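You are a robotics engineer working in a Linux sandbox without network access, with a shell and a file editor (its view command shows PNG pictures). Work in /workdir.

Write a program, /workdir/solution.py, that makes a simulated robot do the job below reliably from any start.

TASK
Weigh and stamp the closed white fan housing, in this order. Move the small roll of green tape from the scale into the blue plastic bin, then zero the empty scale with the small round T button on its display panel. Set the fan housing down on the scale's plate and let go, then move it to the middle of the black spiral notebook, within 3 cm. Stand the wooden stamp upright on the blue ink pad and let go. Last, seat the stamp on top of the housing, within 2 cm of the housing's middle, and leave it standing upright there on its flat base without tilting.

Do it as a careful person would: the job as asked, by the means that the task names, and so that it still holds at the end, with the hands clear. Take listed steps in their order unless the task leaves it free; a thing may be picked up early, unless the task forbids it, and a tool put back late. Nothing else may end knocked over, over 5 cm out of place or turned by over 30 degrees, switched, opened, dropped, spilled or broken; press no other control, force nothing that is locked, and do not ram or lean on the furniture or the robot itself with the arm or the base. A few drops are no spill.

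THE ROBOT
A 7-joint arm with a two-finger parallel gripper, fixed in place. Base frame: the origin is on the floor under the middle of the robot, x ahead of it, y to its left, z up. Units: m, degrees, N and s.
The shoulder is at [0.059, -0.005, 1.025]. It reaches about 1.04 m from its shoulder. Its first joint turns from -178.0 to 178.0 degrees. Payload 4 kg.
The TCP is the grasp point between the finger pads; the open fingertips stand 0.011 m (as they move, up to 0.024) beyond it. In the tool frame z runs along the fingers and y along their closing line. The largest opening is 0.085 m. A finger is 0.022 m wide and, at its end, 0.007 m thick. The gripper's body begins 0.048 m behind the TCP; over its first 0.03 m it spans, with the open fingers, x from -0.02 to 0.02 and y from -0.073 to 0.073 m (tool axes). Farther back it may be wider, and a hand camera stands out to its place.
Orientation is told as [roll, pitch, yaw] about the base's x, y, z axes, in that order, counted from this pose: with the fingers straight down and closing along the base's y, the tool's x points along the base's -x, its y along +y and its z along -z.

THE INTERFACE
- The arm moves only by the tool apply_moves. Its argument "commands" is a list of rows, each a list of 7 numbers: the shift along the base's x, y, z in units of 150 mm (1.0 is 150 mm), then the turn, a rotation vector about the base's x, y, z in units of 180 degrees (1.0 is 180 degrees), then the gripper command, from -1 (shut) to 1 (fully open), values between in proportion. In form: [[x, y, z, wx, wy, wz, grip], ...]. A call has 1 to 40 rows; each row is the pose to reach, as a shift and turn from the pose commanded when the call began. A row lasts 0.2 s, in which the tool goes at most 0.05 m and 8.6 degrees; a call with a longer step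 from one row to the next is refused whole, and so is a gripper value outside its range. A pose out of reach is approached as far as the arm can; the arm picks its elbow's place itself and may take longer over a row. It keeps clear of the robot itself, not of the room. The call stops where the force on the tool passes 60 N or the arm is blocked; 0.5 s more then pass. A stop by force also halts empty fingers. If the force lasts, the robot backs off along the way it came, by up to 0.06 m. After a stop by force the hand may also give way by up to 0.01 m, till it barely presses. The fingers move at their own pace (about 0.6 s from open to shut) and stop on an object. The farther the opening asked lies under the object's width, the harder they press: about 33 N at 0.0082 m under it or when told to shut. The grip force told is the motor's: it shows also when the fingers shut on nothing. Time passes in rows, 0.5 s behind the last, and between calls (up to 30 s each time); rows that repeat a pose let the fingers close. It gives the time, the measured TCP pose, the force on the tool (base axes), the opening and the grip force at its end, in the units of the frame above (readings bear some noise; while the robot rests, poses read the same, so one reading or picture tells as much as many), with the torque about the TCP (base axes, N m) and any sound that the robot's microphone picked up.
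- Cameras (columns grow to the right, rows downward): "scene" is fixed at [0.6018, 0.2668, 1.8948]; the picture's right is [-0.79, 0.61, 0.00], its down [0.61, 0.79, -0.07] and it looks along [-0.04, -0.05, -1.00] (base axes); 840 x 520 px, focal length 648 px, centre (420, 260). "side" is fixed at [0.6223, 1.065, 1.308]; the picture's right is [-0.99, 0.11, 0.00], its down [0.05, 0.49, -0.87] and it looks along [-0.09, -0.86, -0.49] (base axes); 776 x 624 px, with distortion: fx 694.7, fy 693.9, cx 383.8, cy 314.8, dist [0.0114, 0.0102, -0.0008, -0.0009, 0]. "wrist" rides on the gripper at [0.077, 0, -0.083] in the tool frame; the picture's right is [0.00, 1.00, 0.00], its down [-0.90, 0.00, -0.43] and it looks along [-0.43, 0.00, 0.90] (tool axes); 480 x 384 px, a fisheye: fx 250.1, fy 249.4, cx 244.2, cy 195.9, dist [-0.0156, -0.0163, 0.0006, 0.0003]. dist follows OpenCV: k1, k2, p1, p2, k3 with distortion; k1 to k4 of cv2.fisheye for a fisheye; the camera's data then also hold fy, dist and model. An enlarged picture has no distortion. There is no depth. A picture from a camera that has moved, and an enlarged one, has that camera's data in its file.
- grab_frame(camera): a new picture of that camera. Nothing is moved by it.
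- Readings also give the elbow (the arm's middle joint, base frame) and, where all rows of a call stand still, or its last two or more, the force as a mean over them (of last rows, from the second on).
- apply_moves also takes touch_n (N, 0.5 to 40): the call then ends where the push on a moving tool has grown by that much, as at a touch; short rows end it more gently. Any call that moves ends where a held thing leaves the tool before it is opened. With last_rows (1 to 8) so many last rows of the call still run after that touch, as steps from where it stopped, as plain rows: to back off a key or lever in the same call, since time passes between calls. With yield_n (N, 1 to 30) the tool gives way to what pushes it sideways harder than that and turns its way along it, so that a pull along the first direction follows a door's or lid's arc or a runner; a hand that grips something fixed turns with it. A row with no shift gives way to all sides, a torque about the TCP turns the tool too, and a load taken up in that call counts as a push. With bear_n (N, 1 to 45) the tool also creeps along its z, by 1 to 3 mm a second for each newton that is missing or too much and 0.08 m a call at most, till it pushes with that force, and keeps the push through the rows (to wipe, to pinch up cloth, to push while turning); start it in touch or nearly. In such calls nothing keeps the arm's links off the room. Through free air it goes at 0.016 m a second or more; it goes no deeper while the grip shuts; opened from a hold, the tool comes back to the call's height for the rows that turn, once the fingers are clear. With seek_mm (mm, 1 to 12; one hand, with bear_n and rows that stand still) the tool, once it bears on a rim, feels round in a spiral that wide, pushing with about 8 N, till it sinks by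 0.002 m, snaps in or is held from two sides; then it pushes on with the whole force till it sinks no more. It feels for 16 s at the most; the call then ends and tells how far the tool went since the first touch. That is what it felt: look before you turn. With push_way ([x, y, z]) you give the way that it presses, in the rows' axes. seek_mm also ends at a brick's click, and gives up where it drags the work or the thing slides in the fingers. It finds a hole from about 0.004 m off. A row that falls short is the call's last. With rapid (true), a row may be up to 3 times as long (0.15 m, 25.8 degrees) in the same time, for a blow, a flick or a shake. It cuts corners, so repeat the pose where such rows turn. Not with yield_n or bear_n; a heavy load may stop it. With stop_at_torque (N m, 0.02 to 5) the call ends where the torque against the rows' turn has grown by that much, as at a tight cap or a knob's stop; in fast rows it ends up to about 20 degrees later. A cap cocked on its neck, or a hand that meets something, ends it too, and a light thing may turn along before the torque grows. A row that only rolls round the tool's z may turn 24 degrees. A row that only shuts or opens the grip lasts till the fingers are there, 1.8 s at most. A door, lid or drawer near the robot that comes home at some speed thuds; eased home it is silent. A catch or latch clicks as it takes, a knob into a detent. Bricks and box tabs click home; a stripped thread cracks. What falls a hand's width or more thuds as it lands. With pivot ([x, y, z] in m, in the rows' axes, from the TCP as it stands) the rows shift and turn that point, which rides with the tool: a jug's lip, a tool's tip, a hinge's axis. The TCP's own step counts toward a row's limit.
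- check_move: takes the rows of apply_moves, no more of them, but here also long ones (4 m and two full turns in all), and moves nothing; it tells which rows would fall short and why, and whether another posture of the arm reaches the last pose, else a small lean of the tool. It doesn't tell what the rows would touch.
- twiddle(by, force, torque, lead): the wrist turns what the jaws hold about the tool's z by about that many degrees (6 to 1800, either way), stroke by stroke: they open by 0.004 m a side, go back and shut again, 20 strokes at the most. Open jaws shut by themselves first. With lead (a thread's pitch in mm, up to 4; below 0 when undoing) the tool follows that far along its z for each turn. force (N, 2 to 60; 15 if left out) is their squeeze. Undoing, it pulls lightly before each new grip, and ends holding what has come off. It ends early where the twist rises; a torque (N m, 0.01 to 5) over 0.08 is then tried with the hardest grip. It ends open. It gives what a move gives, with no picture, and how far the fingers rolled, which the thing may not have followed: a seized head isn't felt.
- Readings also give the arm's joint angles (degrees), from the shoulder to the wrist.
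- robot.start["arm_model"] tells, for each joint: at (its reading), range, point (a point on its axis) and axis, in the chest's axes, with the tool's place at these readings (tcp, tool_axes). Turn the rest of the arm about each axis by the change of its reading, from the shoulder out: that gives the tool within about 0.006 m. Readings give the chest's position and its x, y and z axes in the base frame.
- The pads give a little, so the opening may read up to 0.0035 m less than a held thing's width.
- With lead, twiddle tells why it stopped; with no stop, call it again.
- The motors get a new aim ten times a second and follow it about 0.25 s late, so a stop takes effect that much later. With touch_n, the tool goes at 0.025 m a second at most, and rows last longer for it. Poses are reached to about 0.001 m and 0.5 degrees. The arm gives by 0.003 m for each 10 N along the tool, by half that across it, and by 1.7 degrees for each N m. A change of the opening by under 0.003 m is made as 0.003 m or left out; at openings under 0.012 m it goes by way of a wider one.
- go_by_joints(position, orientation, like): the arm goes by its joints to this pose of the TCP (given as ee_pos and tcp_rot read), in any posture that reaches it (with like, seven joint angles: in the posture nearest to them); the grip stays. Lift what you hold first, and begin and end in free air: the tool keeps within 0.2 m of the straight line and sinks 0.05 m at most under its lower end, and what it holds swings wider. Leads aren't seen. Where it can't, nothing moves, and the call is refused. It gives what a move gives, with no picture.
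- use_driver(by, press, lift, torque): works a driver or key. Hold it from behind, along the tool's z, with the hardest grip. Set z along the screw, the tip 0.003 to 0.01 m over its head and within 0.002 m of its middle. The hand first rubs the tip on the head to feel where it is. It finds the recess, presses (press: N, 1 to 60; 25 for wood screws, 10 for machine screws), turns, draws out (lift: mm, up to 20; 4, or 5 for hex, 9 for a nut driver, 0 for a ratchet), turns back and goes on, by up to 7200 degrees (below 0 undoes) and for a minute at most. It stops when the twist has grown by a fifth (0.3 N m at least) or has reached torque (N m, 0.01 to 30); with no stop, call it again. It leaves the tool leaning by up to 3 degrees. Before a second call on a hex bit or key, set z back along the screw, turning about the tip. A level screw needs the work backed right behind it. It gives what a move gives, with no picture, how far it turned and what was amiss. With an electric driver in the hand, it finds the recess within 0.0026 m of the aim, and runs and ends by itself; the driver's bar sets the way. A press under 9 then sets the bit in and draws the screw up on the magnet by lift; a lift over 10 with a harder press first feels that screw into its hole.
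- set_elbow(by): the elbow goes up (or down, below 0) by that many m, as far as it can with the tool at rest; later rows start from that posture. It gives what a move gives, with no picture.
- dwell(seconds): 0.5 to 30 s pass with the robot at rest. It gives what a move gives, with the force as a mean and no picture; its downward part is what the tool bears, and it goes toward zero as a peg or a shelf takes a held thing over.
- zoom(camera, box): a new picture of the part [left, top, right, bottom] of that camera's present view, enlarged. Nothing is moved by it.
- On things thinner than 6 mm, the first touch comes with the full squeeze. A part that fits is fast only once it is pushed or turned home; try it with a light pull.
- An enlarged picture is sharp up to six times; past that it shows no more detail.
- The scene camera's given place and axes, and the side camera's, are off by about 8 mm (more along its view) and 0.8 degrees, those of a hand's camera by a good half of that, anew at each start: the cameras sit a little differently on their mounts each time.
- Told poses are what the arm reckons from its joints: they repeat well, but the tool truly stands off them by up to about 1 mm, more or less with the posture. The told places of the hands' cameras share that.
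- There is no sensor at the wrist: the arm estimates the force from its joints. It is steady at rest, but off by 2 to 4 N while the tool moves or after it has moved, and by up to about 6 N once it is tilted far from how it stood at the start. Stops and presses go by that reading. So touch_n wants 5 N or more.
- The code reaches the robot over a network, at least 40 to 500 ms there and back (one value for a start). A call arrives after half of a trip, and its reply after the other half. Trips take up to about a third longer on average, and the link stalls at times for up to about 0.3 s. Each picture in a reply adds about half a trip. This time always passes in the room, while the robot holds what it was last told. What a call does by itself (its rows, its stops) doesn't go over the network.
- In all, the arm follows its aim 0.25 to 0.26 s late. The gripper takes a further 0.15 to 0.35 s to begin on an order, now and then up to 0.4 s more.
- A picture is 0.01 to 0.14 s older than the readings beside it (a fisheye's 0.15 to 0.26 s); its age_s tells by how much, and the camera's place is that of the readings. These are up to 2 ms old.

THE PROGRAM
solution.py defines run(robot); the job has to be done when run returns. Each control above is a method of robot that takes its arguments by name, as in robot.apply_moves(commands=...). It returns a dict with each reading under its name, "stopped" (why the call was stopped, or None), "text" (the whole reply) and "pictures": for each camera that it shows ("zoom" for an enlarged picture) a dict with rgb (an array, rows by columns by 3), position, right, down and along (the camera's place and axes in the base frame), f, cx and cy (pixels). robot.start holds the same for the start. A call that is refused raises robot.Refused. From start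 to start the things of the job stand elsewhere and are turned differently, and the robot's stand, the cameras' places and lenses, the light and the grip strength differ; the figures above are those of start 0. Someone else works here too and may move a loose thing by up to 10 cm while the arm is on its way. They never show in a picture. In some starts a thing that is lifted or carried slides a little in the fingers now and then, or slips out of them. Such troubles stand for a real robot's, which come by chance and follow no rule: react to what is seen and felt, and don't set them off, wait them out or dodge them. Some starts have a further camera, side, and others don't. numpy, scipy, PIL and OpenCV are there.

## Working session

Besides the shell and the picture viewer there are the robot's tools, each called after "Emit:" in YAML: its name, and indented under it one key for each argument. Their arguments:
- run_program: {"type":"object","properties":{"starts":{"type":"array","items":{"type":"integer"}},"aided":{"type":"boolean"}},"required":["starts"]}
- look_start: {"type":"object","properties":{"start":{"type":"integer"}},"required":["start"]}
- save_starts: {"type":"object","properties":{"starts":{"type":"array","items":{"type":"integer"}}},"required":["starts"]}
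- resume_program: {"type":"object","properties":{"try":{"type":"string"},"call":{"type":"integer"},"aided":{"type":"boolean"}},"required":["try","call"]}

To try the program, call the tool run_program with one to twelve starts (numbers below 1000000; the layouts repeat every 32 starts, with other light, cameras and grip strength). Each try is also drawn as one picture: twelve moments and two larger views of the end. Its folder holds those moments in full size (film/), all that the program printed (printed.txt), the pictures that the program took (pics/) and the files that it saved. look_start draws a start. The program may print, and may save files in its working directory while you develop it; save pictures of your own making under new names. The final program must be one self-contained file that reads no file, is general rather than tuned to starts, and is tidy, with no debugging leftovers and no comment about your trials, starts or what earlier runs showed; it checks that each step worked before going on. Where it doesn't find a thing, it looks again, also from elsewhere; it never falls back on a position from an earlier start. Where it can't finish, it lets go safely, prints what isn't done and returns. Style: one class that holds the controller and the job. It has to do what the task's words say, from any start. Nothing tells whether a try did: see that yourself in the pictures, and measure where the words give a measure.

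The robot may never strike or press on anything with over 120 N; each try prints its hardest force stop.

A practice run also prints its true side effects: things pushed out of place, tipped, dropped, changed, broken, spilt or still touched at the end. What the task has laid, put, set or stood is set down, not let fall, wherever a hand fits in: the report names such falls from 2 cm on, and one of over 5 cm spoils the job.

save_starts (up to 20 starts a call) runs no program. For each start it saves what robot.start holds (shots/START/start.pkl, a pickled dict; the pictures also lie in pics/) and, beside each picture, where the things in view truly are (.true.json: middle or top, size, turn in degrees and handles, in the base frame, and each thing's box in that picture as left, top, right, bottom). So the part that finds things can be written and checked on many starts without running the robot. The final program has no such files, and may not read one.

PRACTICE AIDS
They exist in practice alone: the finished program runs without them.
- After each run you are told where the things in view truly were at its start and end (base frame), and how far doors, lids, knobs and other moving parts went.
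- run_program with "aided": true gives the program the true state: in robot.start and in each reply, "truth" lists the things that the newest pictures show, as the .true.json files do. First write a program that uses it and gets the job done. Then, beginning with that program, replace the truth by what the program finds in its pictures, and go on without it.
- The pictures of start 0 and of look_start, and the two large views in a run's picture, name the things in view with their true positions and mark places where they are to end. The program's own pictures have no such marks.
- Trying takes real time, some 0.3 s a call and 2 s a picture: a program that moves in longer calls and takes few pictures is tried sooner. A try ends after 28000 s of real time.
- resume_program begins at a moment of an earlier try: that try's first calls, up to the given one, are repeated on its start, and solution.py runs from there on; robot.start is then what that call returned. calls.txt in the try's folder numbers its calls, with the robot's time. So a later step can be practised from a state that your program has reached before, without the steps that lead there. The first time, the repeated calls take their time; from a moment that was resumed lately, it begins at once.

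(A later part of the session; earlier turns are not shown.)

```bash
cd /workdir && sed -n 265,325p src/c_job.py
```

```text
        """Look all over the bench for these things and for those not yet seen; gives the names of those found."""
        view, found = self.view(camera), []
        middle = np.array([self.shoulder[0] + 0.45, self.shoulder[1], self.bench])
        for name in [name for name in SIZE if name in names or name not in self.where]:
            pose = self.find(view, name, middle, 0.9, rise=0.015, least=UNMISTAKABLE[name])
            if pose is not None and np.linalg.norm(pose[:2, 3] - self.shoulder[:2]) < self.reach + 0.25:
                self.where[name] = raised(pose, self.ground(name, pose[None, :3, 3])[0]
                                          - place(pose, box_points(name))[:, 2].min())
                found.append(name)
        if camera == "scene":
            self.overview, self.bench_mask = view, self.bench_mask | bare_bench(view, self.bodies(self.where))
        return found

    def viewpoint(self, point, plumb=False):
        """A hand pose from which the wrist camera has a point in full view; if plumb, from straight above it."""
        azimuth = self.azimuth(point)
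        out = np.array([np.cos(np.radians(azimuth)), np.sin(np.radians(azimuth))])
        for lean in range(0, 50, 5):
            pose = hand_pose(point, azimuth, lean * out)
            if plumb:
                pose = raised(pose, 0.27) @ frame(-np.array(CAMERA))
            else:
                pose = frame((*(-0.035 * out), 0)) @ backed(pose, 0.16 / np.cos(np.radians(lean)) ** 0.5)
            if np.linalg.norm(self.wrist(pose)) < self.reach - 0.03:
                break
        return self.within_reach(pose)

    def inspect(self, name, **options):
        """Go and look at a thing from close by; if it is not there, look for it from elsewhere."""
        def seen():
            self.travel(self.viewpoint(self.where[name][:3, 3]))
            return self.look(name, **options)

        self.grip = WIDEST
        if name in self.where and seen():
            return
        for azimuth in (None, -20, 15, 50, 85):
            if azimuth is not None:
                spot = place(frame(self.shoulder, (0, 0, azimuth)), (0.5, 0, self.bench + 0.12 - self.shoulder[2]))
                self.travel(self.viewpoint(spot))
            if any(name in self.survey(camera, name) and seen() for camera in ("scene", "wrist")):
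                return
        raise RuntimeError(f"the {name} was not found")

    def calibrate(self):
        """Correct the wrist camera's place by the sight of the fingers, then the survey by that of the scale."""
        here = self.pose
        for shift in (0, 0.06, -0.06):
            self.travel(frame((0, shift, 0)) @ here)
            view = make_view(self.robot.grab_frame(camera="wrist")["pictures"]["wrist"])
            correction = camera_error(view, self.pose, self.width)
            if correction is not None:
                break
        else:
            raise RuntimeError("the wrist camera could not be calibrated")
        self.correction["wrist"] = correction
        surveyed = dict(self.where)
        self.inspect("scale", rise=0.02)
        error = self.where["scale"][:3, 3] - surveyed.pop("scale", self.where["scale"])[:3, 3]
        error[2] = self.where["scale"][2, 3] - self.bench
        self.bench += error[2]
```

```bash
cd /workdir && cat src/a_geom.py
```

```text
"""Weigh and stamp the fan housing.

Poses are 4 x 4 matrices in the base frame; lengths are in metres, angles in degrees. A thing's own
frame has its origin in the middle of its underside, with z up.
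"""
from itertools import combinations, product
from types import SimpleNamespace

import cv2
import numpy as np
from scipy.optimize import linprog
from scipy.spatial import cKDTree
from scipy.spatial.transform import Rotation

# A thing may rest on those that are listed before it.
SIZE = {
    "scale": (0.168, 0.218, 0.018),
    "notebook": (0.155, 0.210, 0.013),
    "pad": (0.110, 0.072, 0.016),
    "bin": (0.128, 0.164, 0.066),
    "housing": (0.195, 0.067, 0.025),
    "tape": (0.062, 0.062, 0.019),
    "stamp": (0.058, 0.030, 0.077),
}
# Where on a thing another one is to stand, and how far off that may be.
SEAT = {
    "scale": (0.0, 0.024, 0.018),
    "notebook": (0.001, 0.0, 0.013),
    "pad": (0.0, 0.0, 0.014),
    "bin": (0.0, 0.0, 0.003),
    "housing": (0.006, 0.004, 0.025),
}
SEAT_TOLERANCE = {"scale": 0.03, "notebook": 0.018, "pad": 0.015, "bin": 0.06, "housing": 0.009}
BIN_FLOOR, BIN_MOUTH = (0.098, 0.132), (0.114, 0.150)
BUTTON = (0.055, -0.086, 0.021)
# Finger openings for each thing: on the way down, and when it is held.
OPENING = {"tape": (0.037, 0.017), "housing": (0.064, 0.051), "stamp": (0.060, 0.029)}
WIDEST = 0.085
# How near the wrist joint may come to the shoulder before the elbow is folded to its end.
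FOLDED = 0.275
CAMERA = (0.077, 0.0, -0.083)
# The least likeness, out of 2, at which a thing counts as recognised: near its place, and anywhere on the bench.
RECOGNISED = 1.15
UNMISTAKABLE = {"scale": 1.25, "notebook": 1.3, "pad": 1.3, "bin": 1.48, "housing": 1.4, "tape": 1.15, "stamp": 1.48}
# A first guess; the wrist camera measures it.
BENCH_HEIGHT = 0.76


# ---------------------------------------------------------------------------------------- geometry

def frame(position=(0, 0, 0), turn=(0, 0, 0)):
    """The pose with this position and rotation vector."""
    pose = np.eye(4)
    pose[:3, :3] = Rotation.from_rotvec(turn, degrees=True).as_matrix()
    pose[:3, 3] = position
    return pose


def place(pose, points):
    """Points given in a pose's frame, in its parent frame; also for a stack of poses."""
    points = np.asarray(points, float)
    if pose.ndim == 2:
        return points @ pose[:3, :3].T + pose[:3, 3]
    return points @ pose[:, :3, :3].transpose(0, 2, 1) + pose[:, None, :3, 3]


def wrap(angle):
    return (angle + 180.0) % 360.0 - 180.0


def penalty(excess, unit):
    return (np.maximum(excess, 0) / unit) ** 2


def yaw_of(pose):
    return np.degrees(np.arctan2(pose[1, 0], pose[0, 0]))


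def tilt_of(pose):
    return np.degrees(np.arccos(np.clip(pose[2, 2], -1, 1)))


def hand_pose(position, heading, lean=(0, 0)):
    """Fingers down, the camera's side towards heading, then the fingers leant towards lean (x, y)."""
    return frame(position, (lean[1], -lean[0], 0)) @ frame(turn=(0, 0, heading)) @ np.diag([1.0, -1, -1, 1])


def heading_and_lean(poses):
    """The inverse of hand_pose for the orientation; also for a stack of poses."""
    side, along = poses[..., :3, 0], poses[..., :3, 2]
    flat = side[..., :2] + along[..., :2] * (side[..., 2] / (1 - along[..., 2]))[..., None]
    sine = np.maximum(np.linalg.norm(along[..., :2], axis=-1), 1e-9)
    lean = along[..., :2] * (np.degrees(np.arctan2(sine, -along[..., 2])) / sine)[..., None]
    return np.degrees(np.arctan2(flat[..., 1], flat[..., 0])), lean


def raised(pose, by):
    return frame((0, 0, by)) @ pose


def backed(pose, by):
    return pose @ frame((0, 0, -by))


def course(waypoints, step):
    """Rows of position, heading and lean along waypoints, eased in and out and at rest at the end."""
    legs = np.diff(waypoints, axis=0)
    rows = np.maximum(np.linalg.norm(legs[:, :3], axis=1) / step, np.linalg.norm(legs[:, 3:], axis=1) / 7.5)
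    ends = np.concatenate([[0], np.cumsum(rows + 1e-6)])
    count = int(np.ceil(ends[-1])) + 3
    speed = np.minimum(4, np.minimum(np.arange(count + 1) + 1, np.arange(count, -1, -1)))
    way = ends[-1] * np.cumsum(speed) / speed.sum()
    return np.column_stack([np.interp(way, ends, column) for column in waypoints.T])


def resample(corners, step):
    """Evenly spaced points round a closed outline, and the outline's direction at each."""
    corners = np.asarray(corners, float)
    sides = np.roll(corners, -1, axis=0) - corners
    lengths = np.linalg.norm(sides, axis=1)
    ends = np.cumsum(lengths)
    count = max(8, round(ends[-1] / step))
    way = (np.arange(count) + 0.5) * ends[-1] / count
    side = np.searchsorted(ends, way)
    directions = sides[side] / lengths[side, None]
    return corners[side] + directions * (way - ends[side] + lengths[side])[:, None], directions


def rectangle(x, y, z, width, length, radius=0.0):
    """The outline of a level rectangle with rounded corners, anticlockwise."""
    points = []
    for quarter, (sx, sy) in enumerate([(1, 1), (-1, 1), (-1, -1), (1, -1)]):
        for angle in np.radians(90 * quarter + np.linspace(0, 90, 6 if radius else 1)):
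            points.append((x + sx * (width / 2 - radius) + radius * np.cos(angle),
                           y + sy * (length / 2 - radius) + radius * np.sin(angle), z))
    return np.array(points)


def circle(x, y, z, radius):
    angles = np.radians(np.arange(0, 360, 10))
    return np.column_stack([x + radius * np.cos(angles), y + radius * np.sin(angles), np.full(len(angles), z)])


def box_points(name, step=0.012):
    """Points round the lower and upper edge of a thing's bounding shape."""
    width, length, height = SIZE[name]
    rings = [circle(0, 0, z, width / 2) if name == "tape" else rectangle(0, 0, z, width, length)
             for z in (0, height)]
    return np.vstack([resample(ring, step)[0] for ring in rings])


def fingertip(opening):
    """How far the fingertips stand beyond the TCP; they swing forward as they close."""
    return 0.0575 * np.sqrt(1 - ((opening / 2 - 0.0057) / 0.0575) ** 2) - 0.033


def hand_parts(opening):
    """The hand as convex parts, each given by points along its edges in the tool frame."""
    def prism(profile, x_from, x_to, step):
        outline = np.vstack([profile, resample(profile, step)[0]])
        return np.vstack([np.column_stack([np.full(len(outline), x), outline]) for x in (x_from, x_to)])

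    half, tip = opening / 2, fingertip(opening)
    pad = np.array([(half, tip), (half + 0.008, tip), (half + 0.009, tip - 0.038), (half, tip - 0.038)])
    knuckle = np.array([(half + 0.008, tip - 0.017), (half + 0.014, tip - 0.020), (half + 0.015, tip - 0.050),
                        (half, tip - 0.050)])
    links = np.array([(half + 0.002, tip - 0.040), (half + 0.029, tip - 0.045), (half + 0.032, tip - 0.052),
                      (0.062 + opening / 14, -0.062 - opening / 4), (0.06, -0.09), (0.005, -0.08)])
    parts = [prism(profile * (side, 1), -thick, thick, 0.012) for side in (1, -1)
             for profile, thick in ((pad, 0.011), (knuckle, 0.0135), (links, 0.019))]
    parts.append(prism([(0.04, -0.064), (0.044, -0.14), (-0.044, -0.14), (-0.04, -0.064)], -0.036, 0.036, 0.03))
    parts.append(prism([(0.02, -0.072), (0.02, -0.125), (-0.02, -0.125), (-0.02, -0.072)], 0.06, 0.105, 0.03))
    parts.append(prism([(0.048, -0.14), (0.048, -0.3), (-0.048, -0.3), (-0.048, -0.14)], -0.06, 0.09, 0.05))
    return parts


def distance_to(name, pose, points):
    """How far points are from a thing; below zero inside it."""
    local = (points - pose[:3, 3]) @ pose[:3, :3]
    width, length, height = SIZE[name]
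    x, y, above = abs(local[..., 0]), abs(local[..., 1]), local[..., 2] - height
    beside = np.maximum(x - width / 2, y - length / 2)
    if name == "bin":
        share = np.clip(local[..., 2] / height, 0, 1)
        room = [(floor + share * (mouth - floor)) / 2 for floor, mouth in zip(BIN_FLOOR, BIN_MOUTH)]
        beside = np.maximum(beside, np.minimum(room[0] - x, room[1] - y))
    return np.hypot(np.maximum(beside, 0), np.maximum(above, 0)) + np.minimum(np.maximum(beside, above), 0)


def over(name, pose, points, margin=0.0):
    """Which points lie over a thing's footprint."""
    local = (points - pose[:3, 3]) @ pose[:3, :3]
    return (abs(local[..., :2]) < np.array(SIZE[name][:2]) / 2 + margin).all(axis=-1)


def apart(first, second):
    """How far two poses differ, with 1 degree counted like 1 mm."""
    turn = Rotation.from_matrix(first[:3, :3].T @ second[:3, :3]).magnitude()
    return np.hypot(np.linalg.norm(first[:3, 3] - second[:3, 3]), np.degrees(turn) / 1000)


def grasps(name):
    """The ways to hold a thing: hand poses in its frame, and how awkward each is."""
    held = OPENING[name][1]
    if name == "stamp":
        ways = list(product(range(0, 360, 90), range(-75, 76, 5), (0.016, 0.006)))
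        return (np.array([backed(frame((0, 0, 0.067), (0, 0, turn)) @ hand_pose((0, 0, 0), 0, (pitch, 0)),
                                 fingertip(held) - depth) for turn, pitch, depth in ways]),
                np.array([0.6 * (turn % 180 > 0) + (pitch / 30) ** 2 + 2 * (depth < 0.01) for turn, pitch, depth in ways]))
    if name == "tape":
        spots = [(frame(turn=(0, 0, turn)) @ frame((0, side * 0.022, 0)), 0)
                 for turn in range(0, 360, 15) for side in (1, -1)]
        pitches, rolls = range(-20, 21, 5), (0,)
    else:
        spots = [(frame((x, 0.0055, 0), (0, 0, turn)), ((x - 0.012) / 0.025) ** 2)
                 for x in (-0.038, -0.023, -0.008, 0.002, 0.012, 0.022, 0.032) for turn in (0, 180)]
        pitches, rolls = range(-40, 41, 5), (-13, -10, -7, -4, 0, 4, 7, 10, 13)
    tips = [(x, y, fingertip(held)) for x in (-0.011, 0.011) for y in (-held / 2 - 0.008, held / 2 + 0.008)]
    poses, awkward = [], []
    for (spot, cost), pitch, roll in product(spots, pitches, rolls):
        pose = spot @ frame(turn=(roll, 0, 0)) @ hand_pose((0, 0, 0), 0, (pitch, 0))
        pose = backed(pose, (0.004 - abs(roll) / 6000 - place(pose, tips)[:, 2].min()) / -pose[2, 2])
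        pose[:2, 3] = spot[:2, 3] - pose[:2, 2] * (SIZE[name][2] / 2 - pose[2, 3]) / pose[2, 2]
        poses.append(pose)
        awkward.append(cost + (roll / 6) ** 2 + (pitch / (12 if name == "tape" else 30)) ** 2)
    return np.array(poses), np.array(awkward)


def placements(target):
    """The ways in which a thing may be set down on a target: poses in its frame, and how awkward each is."""
    seat = np.array(SEAT[target])
    if target == "bin":
        spots = list(product((-0.01, 0, 0.01), (-0.026, -0.013, 0, 0.013, 0.026), (0, 0.006, 0.012)))
        return (np.array([frame(seat + spot) for spot in spots]),
                np.array([(np.hypot(x, y) / 0.03) ** 2 + z / 0.003 for x, y, z in spots]))
    along, easy = {"scale": (90, 160), "notebook": (90, 90), "pad": (0, 25), "housing": (0, 8)}[target]
    turns = np.arange(0, 360, 5 if easy < 90 else 15)
    return np.array([frame(seat, (0, 0, along + turn)) for turn in turns]), (wrap(2 * turns) / 2 / easy) ** 2
```

```bash
cd /workdir && cat src/b_vision.py
```

```text
# ------------------------------------------------------------------------------------------ vision

GREEN, BLUE, WOOD, BENCH, PLAIN, WHITE, DARK, SPOT, SMOOTH, EDGE_COS, EDGE_SIN = range(11)


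def patch(x, y, z, width, length, columns, rows):
    """A level grid of points."""
    return np.array([(x + dx * width, y + dy * length, z) for dx, dy in
                     product(np.linspace(-0.5, 0.5, columns), np.linspace(-0.5, 0.5, rows))])


def block(x, y, width, length, low, high, radius=0.0):
    return np.vstack([rectangle(x, y, z, width, length, radius) for z in (low, high)])


def spread(outline, step):
    return resample(outline, step)[0]


def fallen_stamp(parts, way, tilt):
    """What the stamp looks like when it lies on a side or an end of its base, with its handle so far tilted."""
    turn, wide, high = (0, 0.029, 0.014) if way == "side" else (90, 0.014, 0.029)
    rest = frame(turn=(tilt, 0, 0)) @ frame((0, 0, -0.03), (0, 0, turn))

    def both_sides(*spots):
        return place(frame(turn=(0, 0, -turn)), np.vstack([spots, np.multiply(spots, (-1, 1, 1))]))

    return dict(
        parts=[np.vstack([parts[0], rectangle(0, 0, 0, 0.054, 0.024)]), *parts[1:]], period=360,
        marks=[both_sides((wide, high, 0.005), (wide, high, 0.019))[[0, 1, 3, 2]]],
        rest=raised(rest, -place(rest, np.vstack(parts))[:, 2].min()),
        colours=[(WOOD, 2, both_sides((0, 0, 0.045), (0.004, 0, 0.055), (0.009, 0, 0.064), (0.005, 0, 0.071))),
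                 (WOOD, 1.2, both_sides((wide - 0.003, high, 0.01), (wide - 0.003, high, 0.015))),
                 (WOOD, -1.5, both_sides((0.019, 0, 0.045), (0.022, 0, 0.055), (0.023, 0, 0.066), (0.02, 0, 0.078),
                                         (0.008, 0, 0.087))),
                 (WOOD, -0.8, both_sides((0.008, high, -0.002), (wide + 0.008, high, 0.012)))])


def build_models():
    """What each thing looks like, in its own frame.

    parts: convex pieces of its body; marks: outlines drawn on top of it; colours: (feature, weight, points)
    that the picture should show there, or not if the weight is negative; period: the turn after which it
    looks the same; rest: how it lies. The stamp has further entries for the ways in which it falls over.
    """
    x, top, left, right = np.array([
        (-0.0975, 0.014, -0.003, -0.032), (-0.08, 0.0164, 0.011, -0.023), (-0.07, 0.018, 0.017, -0.019),
        (-0.06, 0.019, 0.0215, -0.017), (-0.05, 0.021, 0.0247, -0.0155), (-0.04, 0.022, 0.0265, -0.0155),
        (0.0, 0.0243, 0.0303, -0.0193), (0.022, 0.0244, 0.032, -0.0213), (0.069, 0.0244, 0.0336, -0.0224)]).T
    left, right = np.column_stack([x, left, top - 0.001]), np.column_stack([x, right, top - 0.001])
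    fan = circle(0.069, 0.0056, 0.024, 0.028)
    shell = [np.vstack([left[a:b], right[a:b]]) for a, b in ((0, 2), (1, 4), (3, 6), (5, 9))] + [fan]
    spine = spread(np.linspace(left, right, 5)[1:4].mean(axis=0), 0.012)
    hub = frame((0.069, 0.0056, 0.0244))
    arc = np.radians(np.linspace(15, 75, 5))
    sector = np.vstack([np.column_stack([r * np.cos(arc), r * np.sin(arc), 0 * arc])[::way]
                        for r, way in ((0.0152, 1), (0.0072, -1))])
    sectors = [place(hub @ frame(turn=(0, 0, turn)), sector) for turn in range(0, 360, 90)]
    knob = np.vstack([circle(0, 0, z, r) for z, r in ((0.0465, 0.007), (0.058, 0.013), (0.068, 0.0143),
                                                      (0.076, 0.011))])
    lettering, cover = patch(0.0046, 0.0454, 0.013, 0.048, 0.01, 7, 3), patch(0.004, 0, 0.013, 0.124, 0.19, 7, 11)
    cover = cover[(abs(cover - lettering.mean(axis=0)) > (0.036, 0.016, 1)).any(axis=1)]
    models = {
        "tape": dict(
            parts=[np.vstack([circle(0, 0, z, 0.031) for z in (0, 0.019)])],
            marks=[circle(0, 0, 0.019, 0.0203), circle(0, 0, 0.019, 0.0173)], period=1,
            colours=[(GREEN, 2, circle(0, 0, 0.019, 0.0257)), (GREEN, -1, circle(0, 0, 0.01, 0.042)[::2]),
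                     (GREEN, -1, circle(0, 0, 0.019, 0.014)[::3])]),
        "bin": dict(
            parts=[np.vstack([block(0, 0, 0.128, 0.164, 0.061, 0.066, 0.01), rectangle(0, 0, 0, 0.104, 0.139)])],
            marks=[rectangle(0, 0, 0.066, 0.1185, 0.1545, 0.005)], period=180,
            colours=[(BLUE, 2, spread(rectangle(0, 0, 0.066, 0.114, 0.150), 0.015)),
                     (BLUE, -2, spread(rectangle(0, 0, 0.05, 0.160, 0.200), 0.02))]),
        "scale": dict(
            parts=[block(0, 0, 0.1675, 0.217, 0.004, 0.018, 0.018)],
            marks=[rectangle(0, 0, 0.018, 0.1675, 0.217, 0.018), rectangle(0, -0.085, 0.018, 0.06, 0.024),
                   circle(*BUTTON, 0.009)], period=360,
            colours=[(PLAIN, 2, spread(rectangle(0, 0, 0.018, 0.148, 0.198, 0.01), 0.025)),
                     (PLAIN, -1, spread(rectangle(0, 0, 0.01, 0.196, 0.246), 0.03)),
                     (SPOT, 1, circle(*BUTTON, 0.006)[::6]), (DARK, -1, patch(0, 0.06, 0.018, 0.12, 0.05, 4, 2))]),
        "housing": dict(
            parts=[np.vstack([part, part * (1, 1, 0.1)]) for part in shell],
            marks=[*sectors, circle(-0.054, 0.004, 0.021, 0.0028), np.vstack([right, fan[28:], fan[:9], left[::-1]])],
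            period=360,
            colours=[(WHITE, 1.5, np.vstack([spine[spine[:, 0] < 0.05], place(hub, circle(0, 0, 0, 0.022)[::4])])),
                     (SMOOTH, 1, spine[abs(spine[:, 0]) < 0.042]),
                     (SPOT, 1.5, np.array([sector.mean(axis=0) for sector in sectors]))]),
        "notebook": dict(
            parts=[block(0.0022, 0, 0.1484, 0.2092, 0, 0.013)], marks=[], period=360,
            colours=[(DARK, 2, cover[::2]), (SMOOTH, 2.5, cover), (SMOOTH, -1, lettering),
                     (DARK, -0.8, spread(rectangle(0, 0, 0.006, 0.185, 0.24), 0.03))]),
        "pad": dict(
            parts=[block(0, 0, 0.108, 0.071, 0, 0.014), block(0, 0.0725, 0.108, 0.07, 0, 0.005)],
            marks=[rectangle(0, 0, 0.014, 0.0992, 0.062)], period=360,
            colours=[(BLUE, 2, spread(rectangle(0, 0, 0.014, 0.086, 0.05), 0.014)),
                     (BLUE, -1.5, spread(rectangle(0, 0, 0.014, 0.114, 0.077), 0.018)),
                     (PLAIN, 1, patch(0, 0.073, 0.003, 0.08, 0.04, 4, 3))]),
        "stamp": dict(
            parts=[block(0, 0, 0.0575, 0.0275, 0.005, 0.019, 0.002), knob,
                   np.vstack([circle(0, 0, z, 0.007) for z in (0.02, 0.047)])], marks=[], period=180,
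            colours=[(WOOD, 1.5, patch(0, 0, 0.0185, 0.048, 0.018, 6, 3)), (WOOD, 1, circle(0, 0, 0.066, 0.008)[::6]),
                     (WOOD, -1.5, spread(rectangle(0, 0, 0.012, 0.082, 0.056), 0.012))]),
    }
    for way, tilt in (("side", 89), ("side", 101), ("end", 106), ("end", 121)):
        models[f"stamp on its {way} at {tilt}"] = fallen_stamp(models["stamp"]["parts"], way, tilt)
    return {name: SimpleNamespace(**{"rest": np.eye(4), **model}) for name, model in models.items()}


MODELS = build_models()
SKIN = {name: np.vstack([spread(part, 0.004) for part in MODELS[name].parts]) for name in SIZE}


def finger_marks(opening):
    """The outlines of the finger pads and of their light edge strips, in the tool frame."""
    strip = [(0.011, 0.0015, -0.003), (0.011, 0.0066, -0.003), (0.011, 0.0066, -0.0375), (0.011, 0.0015, -0.0375)]
    face = [(0.009, 0, 0), (-0.009, 0, 0), (-0.011, 0, -0.002), (-0.011, 0, -0.0375), (0.011, 0.0015, -0.0375),
            (0.011, 0.0015, -0.002)]
    return SimpleNamespace(parts=[], marks=[np.add(mark, (0, opening / 2, fingertip(opening))) * (1, side, 1)
                                            for mark in (strip, face) for side in (1, -1)])


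def ramp(value, low, high):
    return np.clip((value - low) / (high - low), 0, 1)


def balanced(rgb):
    """The picture without its colour cast, which is judged from what is nearly grey."""
    pixels = rgb[::4, ::4].reshape(-1, 3)
    grey = pixels[(pixels.min(axis=1) > 0.72 * pixels.max(axis=1) + 0.02) & (pixels.max(axis=1) < 0.95)]
    if len(grey) < 200:
        return rgb
    return np.minimum(rgb / np.median(grey / grey.mean(axis=1, keepdims=True), axis=0), 1)


def make_view(picture, correction=np.eye(4)):
    """A picture without distortion, with its camera's pose and a mask of the pixels that can be used."""
    pose = frame(picture["position"])
    pose[:3, :3] = np.column_stack([picture["right"], picture["down"], picture["along"]])
    rgb, focal, centre = picture["rgb"].astype(np.float32) / 255, picture["f"], (picture["cx"], picture["cy"])
    usable = np.ones(rgb.shape[:2], np.uint8)
    if picture.get("model") == "fisheye":
        lens = np.array([[focal, 0, centre[0]], [0, picture["fy"], centre[1]], [0, 0, 1]])
        size = (int(rgb.shape[1] * 1.75), int(rgb.shape[0] * 1.6))
        usable = cv2.circle(0 * usable, tuple(int(c) for c in centre), int(focal * 0.98), 1, -1)
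        focal, centre = focal * 1.2, (size[0] / 2, size[1] / 2)
        flat = np.array([[focal, 0, centre[0]], [0, focal, centre[1]], [0, 0, 1]])
        maps = cv2.fisheye.initUndistortRectifyMap(lens, np.array(picture["dist"], float), np.eye(3), flat, size,
                                                   cv2.CV_32FC1)
        rgb, usable = cv2.remap(rgb, *maps, cv2.INTER_CUBIC).clip(0, 1), cv2.remap(usable, *maps, cv2.INTER_NEAREST)
    usable = cv2.erode(usable, np.ones((5, 5), np.uint8), borderValue=0)
    return SimpleNamespace(rgb=balanced(cv2.GaussianBlur(rgb, (0, 0), 0.8)), usable=usable, pose=pose @ correction,
                           focal=focal, centre=np.array(centre))


def to_camera(view, points):
    return (points - view.pose[:3, 3]) @ view.pose[:3, :3]


def project(view, points):
    local = to_camera(view, points)
    return view.focal * local[..., :2] / np.maximum(local[..., 2:], 0.005) + view.centre


def pixel_size(view, point):
    return max(to_camera(view, point)[2], 0.05) / view.focal


def lookup(image, pixels):
    """The image's values at pixels; outside it, those of its border."""
    rows = np.clip(pixels[..., 1] + 0.5, 0, image.shape[0] - 1).astype(int)
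    return image[rows, np.clip(pixels[..., 0] + 0.5, 0, image.shape[1] - 1).astype(int)]


def silhouette(view, parts, margin=0):
    """A mask of the pixels that convex parts cover."""
    mask = np.zeros_like(view.usable)
    for part in parts:
        cv2.fillConvexPoly(mask, cv2.convexHull(project(view, part).round().astype(np.int32)), 1)
    return cv2.dilate(mask, np.ones((2 * margin + 1, 2 * margin + 1), np.uint8))


def without(view, parts, margin=3):
    """The view with what these parts hide left out."""
    return SimpleNamespace(**{**vars(view), "usable": view.usable & (1 - silhouette(view, parts, margin))})


def features(view, pixel):
    """Maps from -1 to 1 of each colour class, and of the edges' direction; 0 where the view is hidden."""
    hue, saturation, value = cv2.split(cv2.cvtColor(view.rgb, cv2.COLOR_RGB2HSV))
    saturation = saturation * value / (value + 0.05)
    coloured = ramp(saturation, 0.14, 0.28)
    plain = ramp(saturation, 0.38, 0.22)
    width = 2 * int(0.012 / pixel) + 1
    around = cv2.morphologyEx(value, cv2.MORPH_CLOSE, np.ones((width, width), np.uint8))
    blur = max(0.002 / pixel, 1.0)
    soft = cv2.GaussianBlur(view.rgb, (0, 0), blur)
    dx, dy = (cv2.Sobel(soft, -1, *order) * blur * 0.31 for order in ((1, 0), (0, 1)))
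    xx, yy, xy = (cv2.transform(square, np.ones((1, 3))) for square in (dx * dx, dy * dy, dx * dy))
    energy = xx + yy + 0.07 ** 2
    classes = [coloured * ramp(abs(wrap(hue - middle)), half + 8, half - 8)
               for middle, half in ((112, 32), (226, 24), (32, 17), (168, 24))]
    classes += [plain, plain * ramp(value, 0.45, 0.65), plain * ramp(value, 0.68, 0.5),
                ramp(value / (around + 0.02), 0.85, 0.6), 0.07 ** 2 / energy]
    maps = [2 * shade - 1 for shade in classes] + [(xx - yy) / energy, 2 * xy / energy]
    return np.stack(maps, axis=-1).astype(np.float32) * view.usable[..., None]


def contour(view, model, pose, step):
    """Points of a thing's silhouette and marks (in its frame), and the edge's normal in the picture at each."""
    pixels = [project(view, place(pose, part)).astype(np.float32) for part in model.parts]
    corners = [cv2.convexHull(part, returnPoints=False).ravel() for part in pixels]
    points, directions = [], []
    for index, outline in enumerate([part[hull] for part, hull in zip(model.parts, corners)] + model.marks):
        along, direction = resample(outline, step)
        keep = np.ones(len(along), bool)
        if index < len(pixels) > 1:
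            seen = project(view, place(pose, along))
            for other, (part, hull) in enumerate(zip(pixels, corners)):
                sides = np.roll(part[hull], -1, axis=0) - part[hull]
                inward = sides[:, ::-1] * (-1, 1) / (np.linalg.norm(sides, axis=1, keepdims=True) + 1e-9)
                depth = (seen @ inward.T - (part[hull] * inward).sum(axis=1)).min(axis=1)
                keep &= (depth < -0.3) | (other == index)
        points.append(along[keep])
        directions.append(direction[keep])
    points, directions = np.vstack(points), np.vstack(directions)
    tangent = project(view, place(pose, points + 1e-4 * directions)) - project(view, place(pose, points))
    return points, tangent[:, ::-1] * (1, -1) / (np.linalg.norm(tangent, axis=1, keepdims=True) + 1e-9)


def edges_near(view, pixels, normals, reach):
    """For each pixel: how far along its normal the likeliest edge lies, and how clear that is (0 to 1)."""
    steps = np.arange(-int(reach) - 2, int(reach) + 3)
    line = pixels[:, None] + steps[:, None] * normals[:, None]
    profile = sum(cv2.remap(view.rgb, (line + shift * normals[:, None, ::-1] * (1, -1)).astype(np.float32), None,
                            cv2.INTER_LINEAR) for shift in (-1.5, 0, 1.5)) / 3
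    slope = np.linalg.norm(profile[:, 2:] - profile[:, :-2], axis=-1)
    before, at, after = slope[:, :-2], slope[:, 1:-1], slope[:, 2:]
    clear = at ** 2 / (at ** 2 + 0.05 ** 2) * ((at >= before) & (at > after))
    rank = clear * at ** 0.3 * np.exp(-(steps[2:-2] / reach) ** 2)
    best = (np.arange(len(pixels)), rank.argmax(axis=1))
    fraction = (after - before)[best] / np.maximum(2 * (2 * at - before - after)[best], 1e-6)
    return steps[2:-2][best[1]] + fraction.clip(-0.5, 0.5), clear[best] * lookup(view.usable, line).min(axis=1)


def refine(view, model, pose, leeway, reaches=(0.006, 0.005, 0.004, 0.003, 0.002, 0.002), step=0.004):
    """Fit a thing's pose to the edges in a view; leeway is how far it may shift and turn along the base's axes."""
    start, state, leeway = pose, np.zeros(6), np.array(leeway, float)

    def posed(change):
        moved = frame(turn=change[3:] * leeway[3:]) @ start
        moved[:3, 3] = start[:3, 3] + change[:3] * leeway[:3]
        return moved

    for reach in reaches:
        reach = max(reach / pixel_size(view, pose[:3, 3]), 2.0)
        points, normals = contour(view, model, pose, step)
        pixels = project(view, place(pose, points))
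        offset, clear = edges_near(view, pixels, normals, reach)
        slopes = np.column_stack([((project(view, place(posed(state + nudge), points)) - pixels) * normals).sum(axis=1)
                                  for nudge in 0.01 * np.eye(6)]) / 0.01
        change = np.zeros(6)
        for scale in (0.8, 0.5, 0.3, 0.2):
            weight = 0.3 * clear / (1 + ((offset - slopes @ change) / (scale * reach)) ** 2) ** 2
            change = np.linalg.solve(slopes.T @ (weight[:, None] * slopes) + np.eye(6),
                                     slopes.T @ (weight * offset) - state)
        state = state + change
        pose = posed(state)
    return pose


def support(view, model, pose, step=0.004):
    """The share of a thing's visible contour that lies on edges, and the share that is visible."""
    points, normals = contour(view, model, pose, step)
    pixels = project(view, place(pose, points))
    reach = max(0.0015 / pixel_size(view, pose[:3, 3]), 1.5)
    offset, clear = edges_near(view, pixels, normals, 2 * reach)
    seen = lookup(view.usable, pixels)
    return (clear * np.exp(-(offset / reach) ** 2)).sum() / max(seen.sum(), 1), seen.mean()


def template(view, model, pose):
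    """The features that a thing at a pose should show: points (in its frame), features and weights."""
    points, normals = contour(view, model, pose, 0.012)
    angle = 2 * np.arctan2(normals[:, 1], normals[:, 0])
    total = sum(abs(weight) for _, weight, _ in model.colours)
    groups = [(spots, feature, np.full(len(spots), weight / total / len(spots) / 2))
              for feature, weight, spots in model.colours]
    groups += [(points, EDGE_COS, np.cos(angle) / len(points) / 2), (points, EDGE_SIN, np.sin(angle) / len(points) / 2)]
    return (np.vstack([spots for spots, _, _ in groups]),
            np.concatenate([np.full(len(spots), feature) for spots, feature, _ in groups]),
            np.concatenate([weights for _, _, weights in groups]))


def respond(view, maps, positions, offsets, channels):
    """The features at offsets from each of many positions."""
    local = to_camera(view, positions).astype(np.float32)[:, None] + (offsets @ view.pose[:3, :3]).astype(np.float32)
    scale = np.float32(view.focal) / np.maximum(local[..., 2], 0.005)
    column, row = (np.clip(local[..., axis] * scale + float(view.centre[axis] + 0.5), 0, maps.shape[1 - axis] - 1)
                   .astype(np.int32) for axis in (0, 1))
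    return maps.ravel()[(row * maps.shape[1] + column) * maps.shape[2] + channels]


def lattice(centre, radius, step):
    """Positions on a level grid, up to a distance from its centre."""
    steps = step * np.arange(-int(radius / step), int(radius / step) + 1)
    offsets = np.stack(np.meshgrid(steps, steps, [0]), axis=-1).reshape(-1, 3)
    return centre + offsets[np.linalg.norm(offsets, axis=1) <= radius]


def match(view, maps, model, positions, turns):
    """How well the features suit a thing with each turn (rows) at each position (columns)."""
    scores = []
    for turn in turns:
        points, channels, weights = template(view, model, frame(np.median(positions, axis=0)) @ turn)
        scores.append(respond(view, maps, positions, place(turn, points), channels) @ weights)
    return np.array(scores)


def search(view, maps, model, positions, count=3):
    """The likeliest poses of a thing that rests at one of these positions, turned anyhow."""
    rest, (feature, _, spots) = model.rest, model.colours[0]
    positions = positions[(respond(view, maps, positions, place(rest, spots[::2]), feature) > 0).mean(axis=1) > 0.15]
    if not len(positions):
        return []
    yaws = np.arange(0, model.period, 8.0)
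    scores, poses = match(view, maps, model, positions, [frame(turn=(0, 0, yaw)) @ rest for yaw in yaws]), []
    for _ in range(count):
        turn, spot = np.unravel_index(scores.argmax(), scores.shape)
        scores[np.ix_(abs(wrap(yaws - yaws[turn])) < 30, np.linalg.norm(positions - positions[spot], axis=1) < 0.025)] = -1
        near = lattice(positions[spot], 0.009, 0.0015)
        turns = [frame(turn=(0, 0, yaws[turn] + more)) @ rest for more in range(-8, 9, 2)]
        turn, spot = divmod(match(view, maps, model, near, turns).argmax(), len(near))
        poses.append(frame(near[spot]) @ turns[turn])
    return poses


def likeness(view, maps, model, pose):
    """How well a view shows a thing at a pose: up to 1 for its colours and 1 for its edges."""
    agreement = weights = 0
    for feature, weight, spots in model.colours:
        pixels = project(view, place(pose, spots))
        agreement += weight * lookup(maps[..., feature], pixels).mean()
        weights += abs(weight) * (lookup(view.usable, pixels).mean() + 0.05)
    on_edges, seen = support(view, model, pose)
    return (agreement / weights + on_edges) * ramp(seen, 0.1, 0.35)


def camera_error(view, hand, opening):
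    """The correction of the wrist camera's pose that puts the fingers where the picture shows them, or None."""
    model = finger_marks(opening)
    points, normals = contour(view, model, hand, 0.003)
    angle = 2 * np.arctan2(normals[:, 1], normals[:, 0])
    steps = np.arange(-0.012, 0.0125, 0.001)
    shifts = np.array(list(product(steps, steps, 1.5 * steps[::2]))) @ view.pose[:3, :3].T
    maps = features(view, 0.0012)
    scores = sum(respond(view, maps, shifts, place(hand, points), channel) @ weights
                 for channel, weights in ((EDGE_COS, np.cos(angle)), (EDGE_SIN, np.sin(angle))))
    seen = refine(view, model, frame(shifts[scores.argmax()]) @ hand, (0.004, 0.004, 0.004, 0.3, 0.3, 0.3),
                  (0.002, 0.0015, 0.001, 0.001), 0.0015)
    if support(view, model, seen, 0.0015)[0] < 0.6:
        return None
    return np.linalg.inv(view.pose) @ hand @ np.linalg.inv(seen) @ view.pose


def bare_bench(view, known):
    """A mask of the pixels that show the bench, thin wires and marks on it, or known parts."""
    bench = (features(view, 0.001)[..., BENCH] > 0).astype(np.uint8) | silhouette(view, known, 4)
    return cv2.morphologyEx(bench, cv2.MORPH_CLOSE, np.ones((7, 7), np.uint8)) & view.usable


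def standing_up(views, masks, ground):
    """Points of whatever hides, in one view, a piece of the ground that another view shows bare."""
    kernel = np.ones((5, 5), np.uint8)
    bare = np.any([lookup(cv2.erode(mask, kernel), project(view, ground)) for view, mask in zip(views, masks)], axis=0)
    points = []
    for view, mask in zip(views, masks):
        hidden = ground[bare & (lookup(cv2.erode(view.usable - mask, kernel), project(view, ground)) > 0)]
        rays = (view.pose[:3, 3] - hidden) / (view.pose[2, 3] - hidden[:, 2:])
        points += [hidden + height * rays for height in np.arange(0.008, 0.125, 0.004)]
    points = np.vstack(points)
    return points[~np.any([lookup(mask, project(view, points)) for view, mask in zip(views, masks)], axis=0)]
```

```bash
cd /workdir && cat src/z_dev.py src/z_rdrop.py dev/sum.py; ls runs | tail -20
```

```text
import pickle,time,traceback
LOG=open('dev.txt','w')
def log(*a):
    LOG.write(' '.join(str(x) for x in a)+'\n'); LOG.flush()
NAMES={'insulating tape':'tape','parts bin':'bin','closed fan housing':'housing','log book':'notebook','rubber stamp':'stamp'}
def truth_poses(truth):
    out={}
    for t in truth:
        if t['name'] in NAMES:
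            n=NAMES[t['name']]; p=frame((*t['centre'][:2],t['centre'][2]-SIZE[n][2]/2),(0,0,t['yaw']))
            if n=='bin': p=p@frame((0,-0.004,0))
            out[n]=(p,t.get('tilt',0))
        elif t['name']=='bench scale pan': out['scale']=(frame(t['top'],(0,0,t['yaw']))@frame((0,-0.018,-0.018)),0)
        elif t['name']=='ink pad' and 'top' in t: out['pad']=(frame(t['top'],(0,0,t['yaw']))@frame((0,0,-0.014)),0)
    return out
_likeness=likeness; SC=[]
def likeness(*a):
    SC.append(_likeness(*a)); return SC[-1]
class Spy:
    def __init__(s,r): s.r=r; s.last=None; s.n=0
    def __getattr__(s,k): return getattr(s.r,k)
    def grab_frame(s,**k):
        s.n+=1; s.last=s.r.grab_frame(**k); return s.last
    def apply_moves(s,**k):
        s.n+=1; return s.r.apply_moves(**k)
class Dev(StampingJob):
    def __init__(s,robot):
        s.log=[]; super().__init__(Spy(robot))
    def follow(s,poses,**k):
        r=super().follow(poses,**k); o=s.reading
        log(f"  #{s.robot.n} t={o['t']} n={len(poses)} {k or ''} ee={o['ee_pos']} err={np.round((s.pose[:3,3]-poses[-1][:3,3])*1000,1)} w={o['width']} F={o['contact_force']} j={np.round(o['joint angles']).astype(int).tolist()} {'STOP '+r[:90] if r else ''} {'HEARD '+str(o['heard']) if o.get('heard') else ''}")
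        return r
    def view(s,camera):
        v=super().view(camera); o=s.robot.last
        s.log.append(dict(name=camera,pic=o['pictures'][camera],pose=s.pose,width=s.width,held=s.held,in_hand=s.in_hand,truth=o.get('truth',[]),t=s.reading['t'],where=dict(s.where),correction=s.correction[camera],bench=s.bench))
        return v
    def find(s,view,name,c,r,**k):
        SC.clear(); t0=time.time(); last=s.where.get(name); p=super().find(view,name,c,r,**k)
        s.log[-1]['name']=name; s.log[-1]['found']=p
        T=truth_poses(s.robot.last.get('truth',[])); m=f"find {name} pic{len(s.log)-1} {np.round(SC,2)} {time.time()-t0:.1f}s"
        if p is None: m+=' NOTFOUND'
        else:
            m+=f" at {np.round(p[:3,3],4)} yaw {yaw_of(p):.0f} tilt {tilt_of(p):.0f}"
            if last is not None: m+=f" d={apart(p,last)*1000:.1f}"
            if name in T:
                e=(place(p,(0,0,SIZE[name][2]/2))-place(T[name][0],(0,0,SIZE[name][2]/2)))*1000; m+=f" ERR {np.round(e,1)} truetilt {T[name][1]}"+(' BIGERR' if np.linalg.norm(e)>(40 if r>0.5 else 4.5) else '')
        log(m); return p
    def track_load(s,v):
        a=s.in_hand; r=super().track_load(v); log('track',s.held,r,f'{apart(a,s.in_hand)*1000:.1f} tilt {tilt_of(s.pose@s.in_hand):.0f}'); return r
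    def map_obstacles(s,n):
        super().map_obstacles(n); log('obstacles',n,len(s.obstacles)); s.log[-1]['obstacles']=s.obstacles
    def plan_grasp(s,n,t):
        t0=time.time(); g=super().plan_grasp(n,t); h,l=heading_and_lean(g); log('grasp',n,np.round(g[:3,3],3),f'head {h:.0f} lean',np.round(l),f'{time.time()-t0:.1f}s'); return g
    def detour(s,e):
        t0=time.time(); r=super().detour(e); log('detour',np.round(r[:,[0,1,3]],2).tolist(),f'{time.time()-t0:.1f}s'); return r
    def bring(s,n,t):
        log('BRING',n,t); super().bring(n,t)
    def pick(s,n,t):
        r=super().pick(n,t); log('pick',n,r or 'PICKFAIL'); return r
    def put(s,n,t):
        r=super().put(n,t); log('put',n,r or 'PUTFAIL'); return r
    def confirm(s,n,t):
        r=super().confirm(n,t); log('confirm',n,t,r or 'UNSEATED',np.round((place(np.linalg.inv(s.where[t]),s.where[n][:3,3])-SEAT[t])*1000,1)); return r
    def calibrate(s):
        super().calibrate(); log('calibrated',np.round(s.correction['wrist'][:3,3]*1000,1),np.round(s.correction['scene'][:3,3]*1000,1),'bench',round(s.bench,4))
def run(robot):
    j=Dev(robot)
    try: j.work()
    except Exception: log('CRASH',traceback.format_exc()); print('CRASH')
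    finally: pickle.dump(j.log,open('log.pkl','wb'))

# development only: let go of the load at a random point of a carry, to practise the recovery
PLAN=eval("""__DROPS__""")
_follow=Dev.follow; _hover=Dev.hover
def hover(s,spot,t):
    if not hasattr(s,'rng'):
        s.rng=np.random.default_rng(int(abs(s.robot.start['ee_pos'][0]*1e5+s.robot.start['ee_pos'][1]*1e6))+__SEED__); s.plan=list(PLAN)
    s.armed=(s.held,t) in s.plan
    if s.armed: s.plan.remove((s.held,t))
    return _hover(s,spot,t)
def follow(s,poses,**k):
    if not getattr(s,'armed',False): return _follow(s,poses,**k)
    s.armed=False; n=s.held; poses=poses[:38]; cut=int(s.rng.integers(2,len(poses)-4)); poses=poses[:cut+4]
    turns=Rotation.from_matrix([p[:3,:3]@s.pose[:3,:3].T for p in poses]).as_rotvec()/np.pi
    wide=2*min(s.width+0.025,WIDEST)/WIDEST-1
    rows=[[*(p[:3,3]-s.pose[:3,3])/0.15,*t,-1 if i<cut else wide] for i,(p,t) in enumerate(zip(poses,turns))]
    at=poses[min(cut+1,len(poses)-1)]@s.in_hand
    log('DROP',n,'at',np.round(at[:3,3],3),'height',round(at[2,3]-s.bench,3),'tilt',round(tilt_of(at)))
    s.note(s.robot.apply_moves(commands=np.array(rows).tolist())); s.robot.dwell(seconds=1.5)
    s.view('scene'); log('LANDED',[(q['name'],q['centre'],q.get('tilt'),q.get('yaw')) for q in s.robot.last['truth'] if NAMES.get(q['name'])==n])
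    return 'dropped'
Dev.hover=hover; Dev.follow=follow
import sys,re,glob,collections,numpy as np
mins=collections.defaultdict(list)
for d in sys.argv[1:]:
    L=open(d+'/dev.txt').read().split('\n')
    out=[]
    for l in L:
        m=re.match(r'find (\w+) pic(\d+) \[([^\]]*)\]',l)
        if m and 'NOTFOUND' not in l:
            mins[m[1]].append((max(map(float,m[3].split())),d.split('/')[-1],int(m[2])))
        if re.search(r'DROP|LANDED|NOTFOUND|BIGERR|FAIL|UNSEATED|CRASH|left the tool|track \w+ False',l) or ('STOP' in l and "'touch_n': 5" not in l): out.append(l[:230])
    print('==',d)
    for o in out: print('   ',o)
for k,v in mins.items(): print(k,sorted(v)[:6])
017_start108
017_start109
017_start110
017_start112
017_start114
018_start115
018_start116
018_start118
018_start119
018_start120
018_start121
018_start123
018_start124
019_start119
020_start115
020_start118
020_start119
020_start123
020_start125
020_start126
```

```bash
cd /workdir && python dev/sum.py runs/020_start119 runs/020_start125 runs/020_start126 | grep -v "'touch_n': 7} ee=.*w=0.0 " | cut -c1-250
```

```text
== runs/020_start119
    find notebook pic0 [0.95 0.98 1.02] 19.6s NOTFOUND
    DROP housing at [0.665 0.066 0.807] height 0.047 tilt 1
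    LANDED [('closed fan housing', [0.589, 0.412, 0.773], 0, -104.0)]
    put housing PUTFAIL
    DROP housing at [0.45  0.452 0.805] height 0.045 tilt 0
    LANDED [('closed fan housing', [0.457, 0.431, 0.782], 6, -75.0)]
    put housing PUTFAIL
    pick housing PICKFAIL
      #104 t=289.0 n=16  ee=[0.4297, 0.5541, 0.8301] err=[ -1.5 -15.7   2.1] w=0.0097 F=[0.3, -2.9, -0.7] j=[56, 60, -2, 47, 1, 72, 54] STOP stopped in row 14: the held thing left the tool; the commanded pose is now the measured on 
    put housing PUTFAIL
    DROP stamp at [0.411 0.067 0.805] height 0.045 tilt 0
    LANDED [('rubber stamp', [0.413, -0.04, 0.775], 89, 178.0)]
    put stamp PUTFAIL
    DROP stamp at [0.42  0.297 0.811] height 0.051 tilt 0
    LANDED [('rubber stamp', [0.473, 0.247, 0.775], 89, -107.0)]
    put stamp PUTFAIL
      #221 t=567.0 n=27  ee=[0.4203, 0.3123, 0.8878] err=[  -7.3 -264.3  -18.2] w=0.0 F=[1.2, -0.6, -0.7] j=[22, 36, -30, 93, 21, 57, 16] STOP stopped in row 16: the held thing left the tool; the commanded pose is now the measured on 
    put stamp PUTFAIL
== runs/020_start125
    DROP housing at [0.574 0.17  0.804] height 0.045 tilt 0
    LANDED [('closed fan housing', [0.559, 0.177, 0.781], 27, -106.0)]
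    put housing PUTFAIL
      #60 t=154.0 n=7  ee=[0.5451, 0.1614, 0.8164] err=[-0.2  0.5 -0.1] w=0.0424 F=[-1.9, 0.8, 0.4] j=[30, 34, 11, 116, -1, 7, 55] STOP stopped in row 7: the held thing left the tool; the commanded pose is now the measured one 
    pick housing PICKFAIL
    DROP housing at [0.664 0.148 0.825] height 0.066 tilt 0
    LANDED [('closed fan housing', [0.652, 0.175, 0.782], 11, 153.0)]
    put housing PUTFAIL
    DROP stamp at [0.36  0.128 0.804] height 0.045 tilt 0
    LANDED [('rubber stamp', [0.435, 0.16, 0.778], 97, -97.0)]
    put stamp PUTFAIL
    DROP stamp at [0.376 0.394 0.826] height 0.067 tilt 0
    LANDED [('rubber stamp', [0.296, 0.384, 0.782], 105, -103.0)]
    put stamp PUTFAIL
     1.02 1.71] 0.9s at [0.332  0.3747 0.7873] yaw -102 tilt 105 d=2.1 ERR [-0.4 -1.7 -4.8] truetilt 105 BIGERR
== runs/020_start126
    find scale pic0 [1.25 1.08 1.07] 19.7s NOTFOUND
    find tape pic0 [1.77 0.34 0.24] 0.7s at [0.6051 0.5017 0.7605] yaw -4 tilt 0 ERR [ 41.1   7.7 -17. ] truetilt 0 BIGERR
      #46 t=128.9 n=7  ee=[0.2546, 0.7778, 0.8094] err=[-0.8 -0.1  0.1] w=0.0311 F=[-0.7, 0.1, -0.4] j=[59, 75, -33, 33, 7, 58, 70] STOP stopped in row 7: the held thing left the tool; the commanded pose is now the measured one 
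    pick housing PICKFAIL
    DROP housing at [0.556 0.518 0.823] height 0.063 tilt 8
    LANDED [('closed fan housing', [0.549, 0.523, 0.791], 0, -118.0)]
    put housing PUTFAIL
    DROP housing at [0.146 0.639 0.807] height 0.047 tilt 0
    LANDED [('closed fan housing', [0.498, 0.607, 0.773], 0, -145.0)]
    put housing PUTFAIL
    DROP stamp at [0.368 0.221 0.81 ] height 0.05 tilt 0
    LANDED [('rubber stamp', [0.924, -0.163, 0.015], 89, 70.0)]
    put stamp PUTFAIL
      0.15  0.33  0.34 -0.16] 0.7s NOTFOUND
     0.79 0.86 0.8  0.86 0.86 0.85 0.86 0.81 0.76 0.86 0.8  0.71 0.75 0.23] 2.8s NOTFOUND
      0.32  0.57  0.1  -0.17] 1.7s NOTFOUND
     0.79 0.88 0.88 0.86 0.86 0.84 0.85 0.99 0.78 0.77 0.82 0.85 0.8  0.23] 3.5s NOTFOUND
      0.51  0.63  0.35 -0.06] 2.8s NOTFOUND
     0.76 0.84 0.66 0.87 0.87 0.85 0.87 0.99 0.75 0.81 0.83 0.86 0.8  0.23] 3.3s NOTFOUND
      0.68  0.59  0.68  0.51 -0.21] 1.6s NOTFOUND
     0.78 0.86 0.85 0.74 0.72 0.83 0.84 0.81 0.76 0.84 0.83 0.82 0.8  0.23] 2.6s NOTFOUND
     0.54 0.06] 1.2s NOTFOUND
     0.74 0.71 0.72 0.83 0.83 0.85 0.87 0.81 0.77 0.83 0.79 0.77 0.42 0.13] 2.9s NOTFOUND
      0.27  0.63  0.31 -0.15] 1.1s NOTFOUND
scale [(1.25, '020_start126', 1), (1.57, '020_start126', 11), (1.65, '020_start126', 27), (1.72, '020_start125', 10), (1.73, '020_start125', 27), (1.78, '020_start126', 23)]
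pad [(1.26, '020_start125', 54), (1.45, '020_start126', 0), (1.52, '020_start126', 43), (1.55, '020_start126', 51), (1.56, '020_start125', 76), (1.6, '020_start119', 53)]
bin [(1.47, '020_start126', 3), (1.47, '020_start126', 7), (1.53, '020_start126', 9), (1.64, '020_start119', 6), (1.76, '020_start125', 6), (1.78, '020_start125', 2)]
housing [(1.49, '020_start119', 27), (1.49, '020_start125', 83), (1.5, '020_start119', 28), (1.61, '020_start119', 23), (1.62, '020_start125', 33), (1.62, '020_start126', 25)]
tape [(1.66, '020_start119', 0), (1.71, '020_start125', 0), (1.77, '020_start126', 0), (1.82, '020_start126', 8), (1.86, '020_start119', 7), (1.86, '020_start126', 5)]
notebook [(1.29, '020_start125', 40), (1.29, '020_start126', 40), (1.33, '020_start126', 42), (1.36, '020_start119', 44), (1.4, '020_start126', 35), (1.43, '020_start126', 30)]
```

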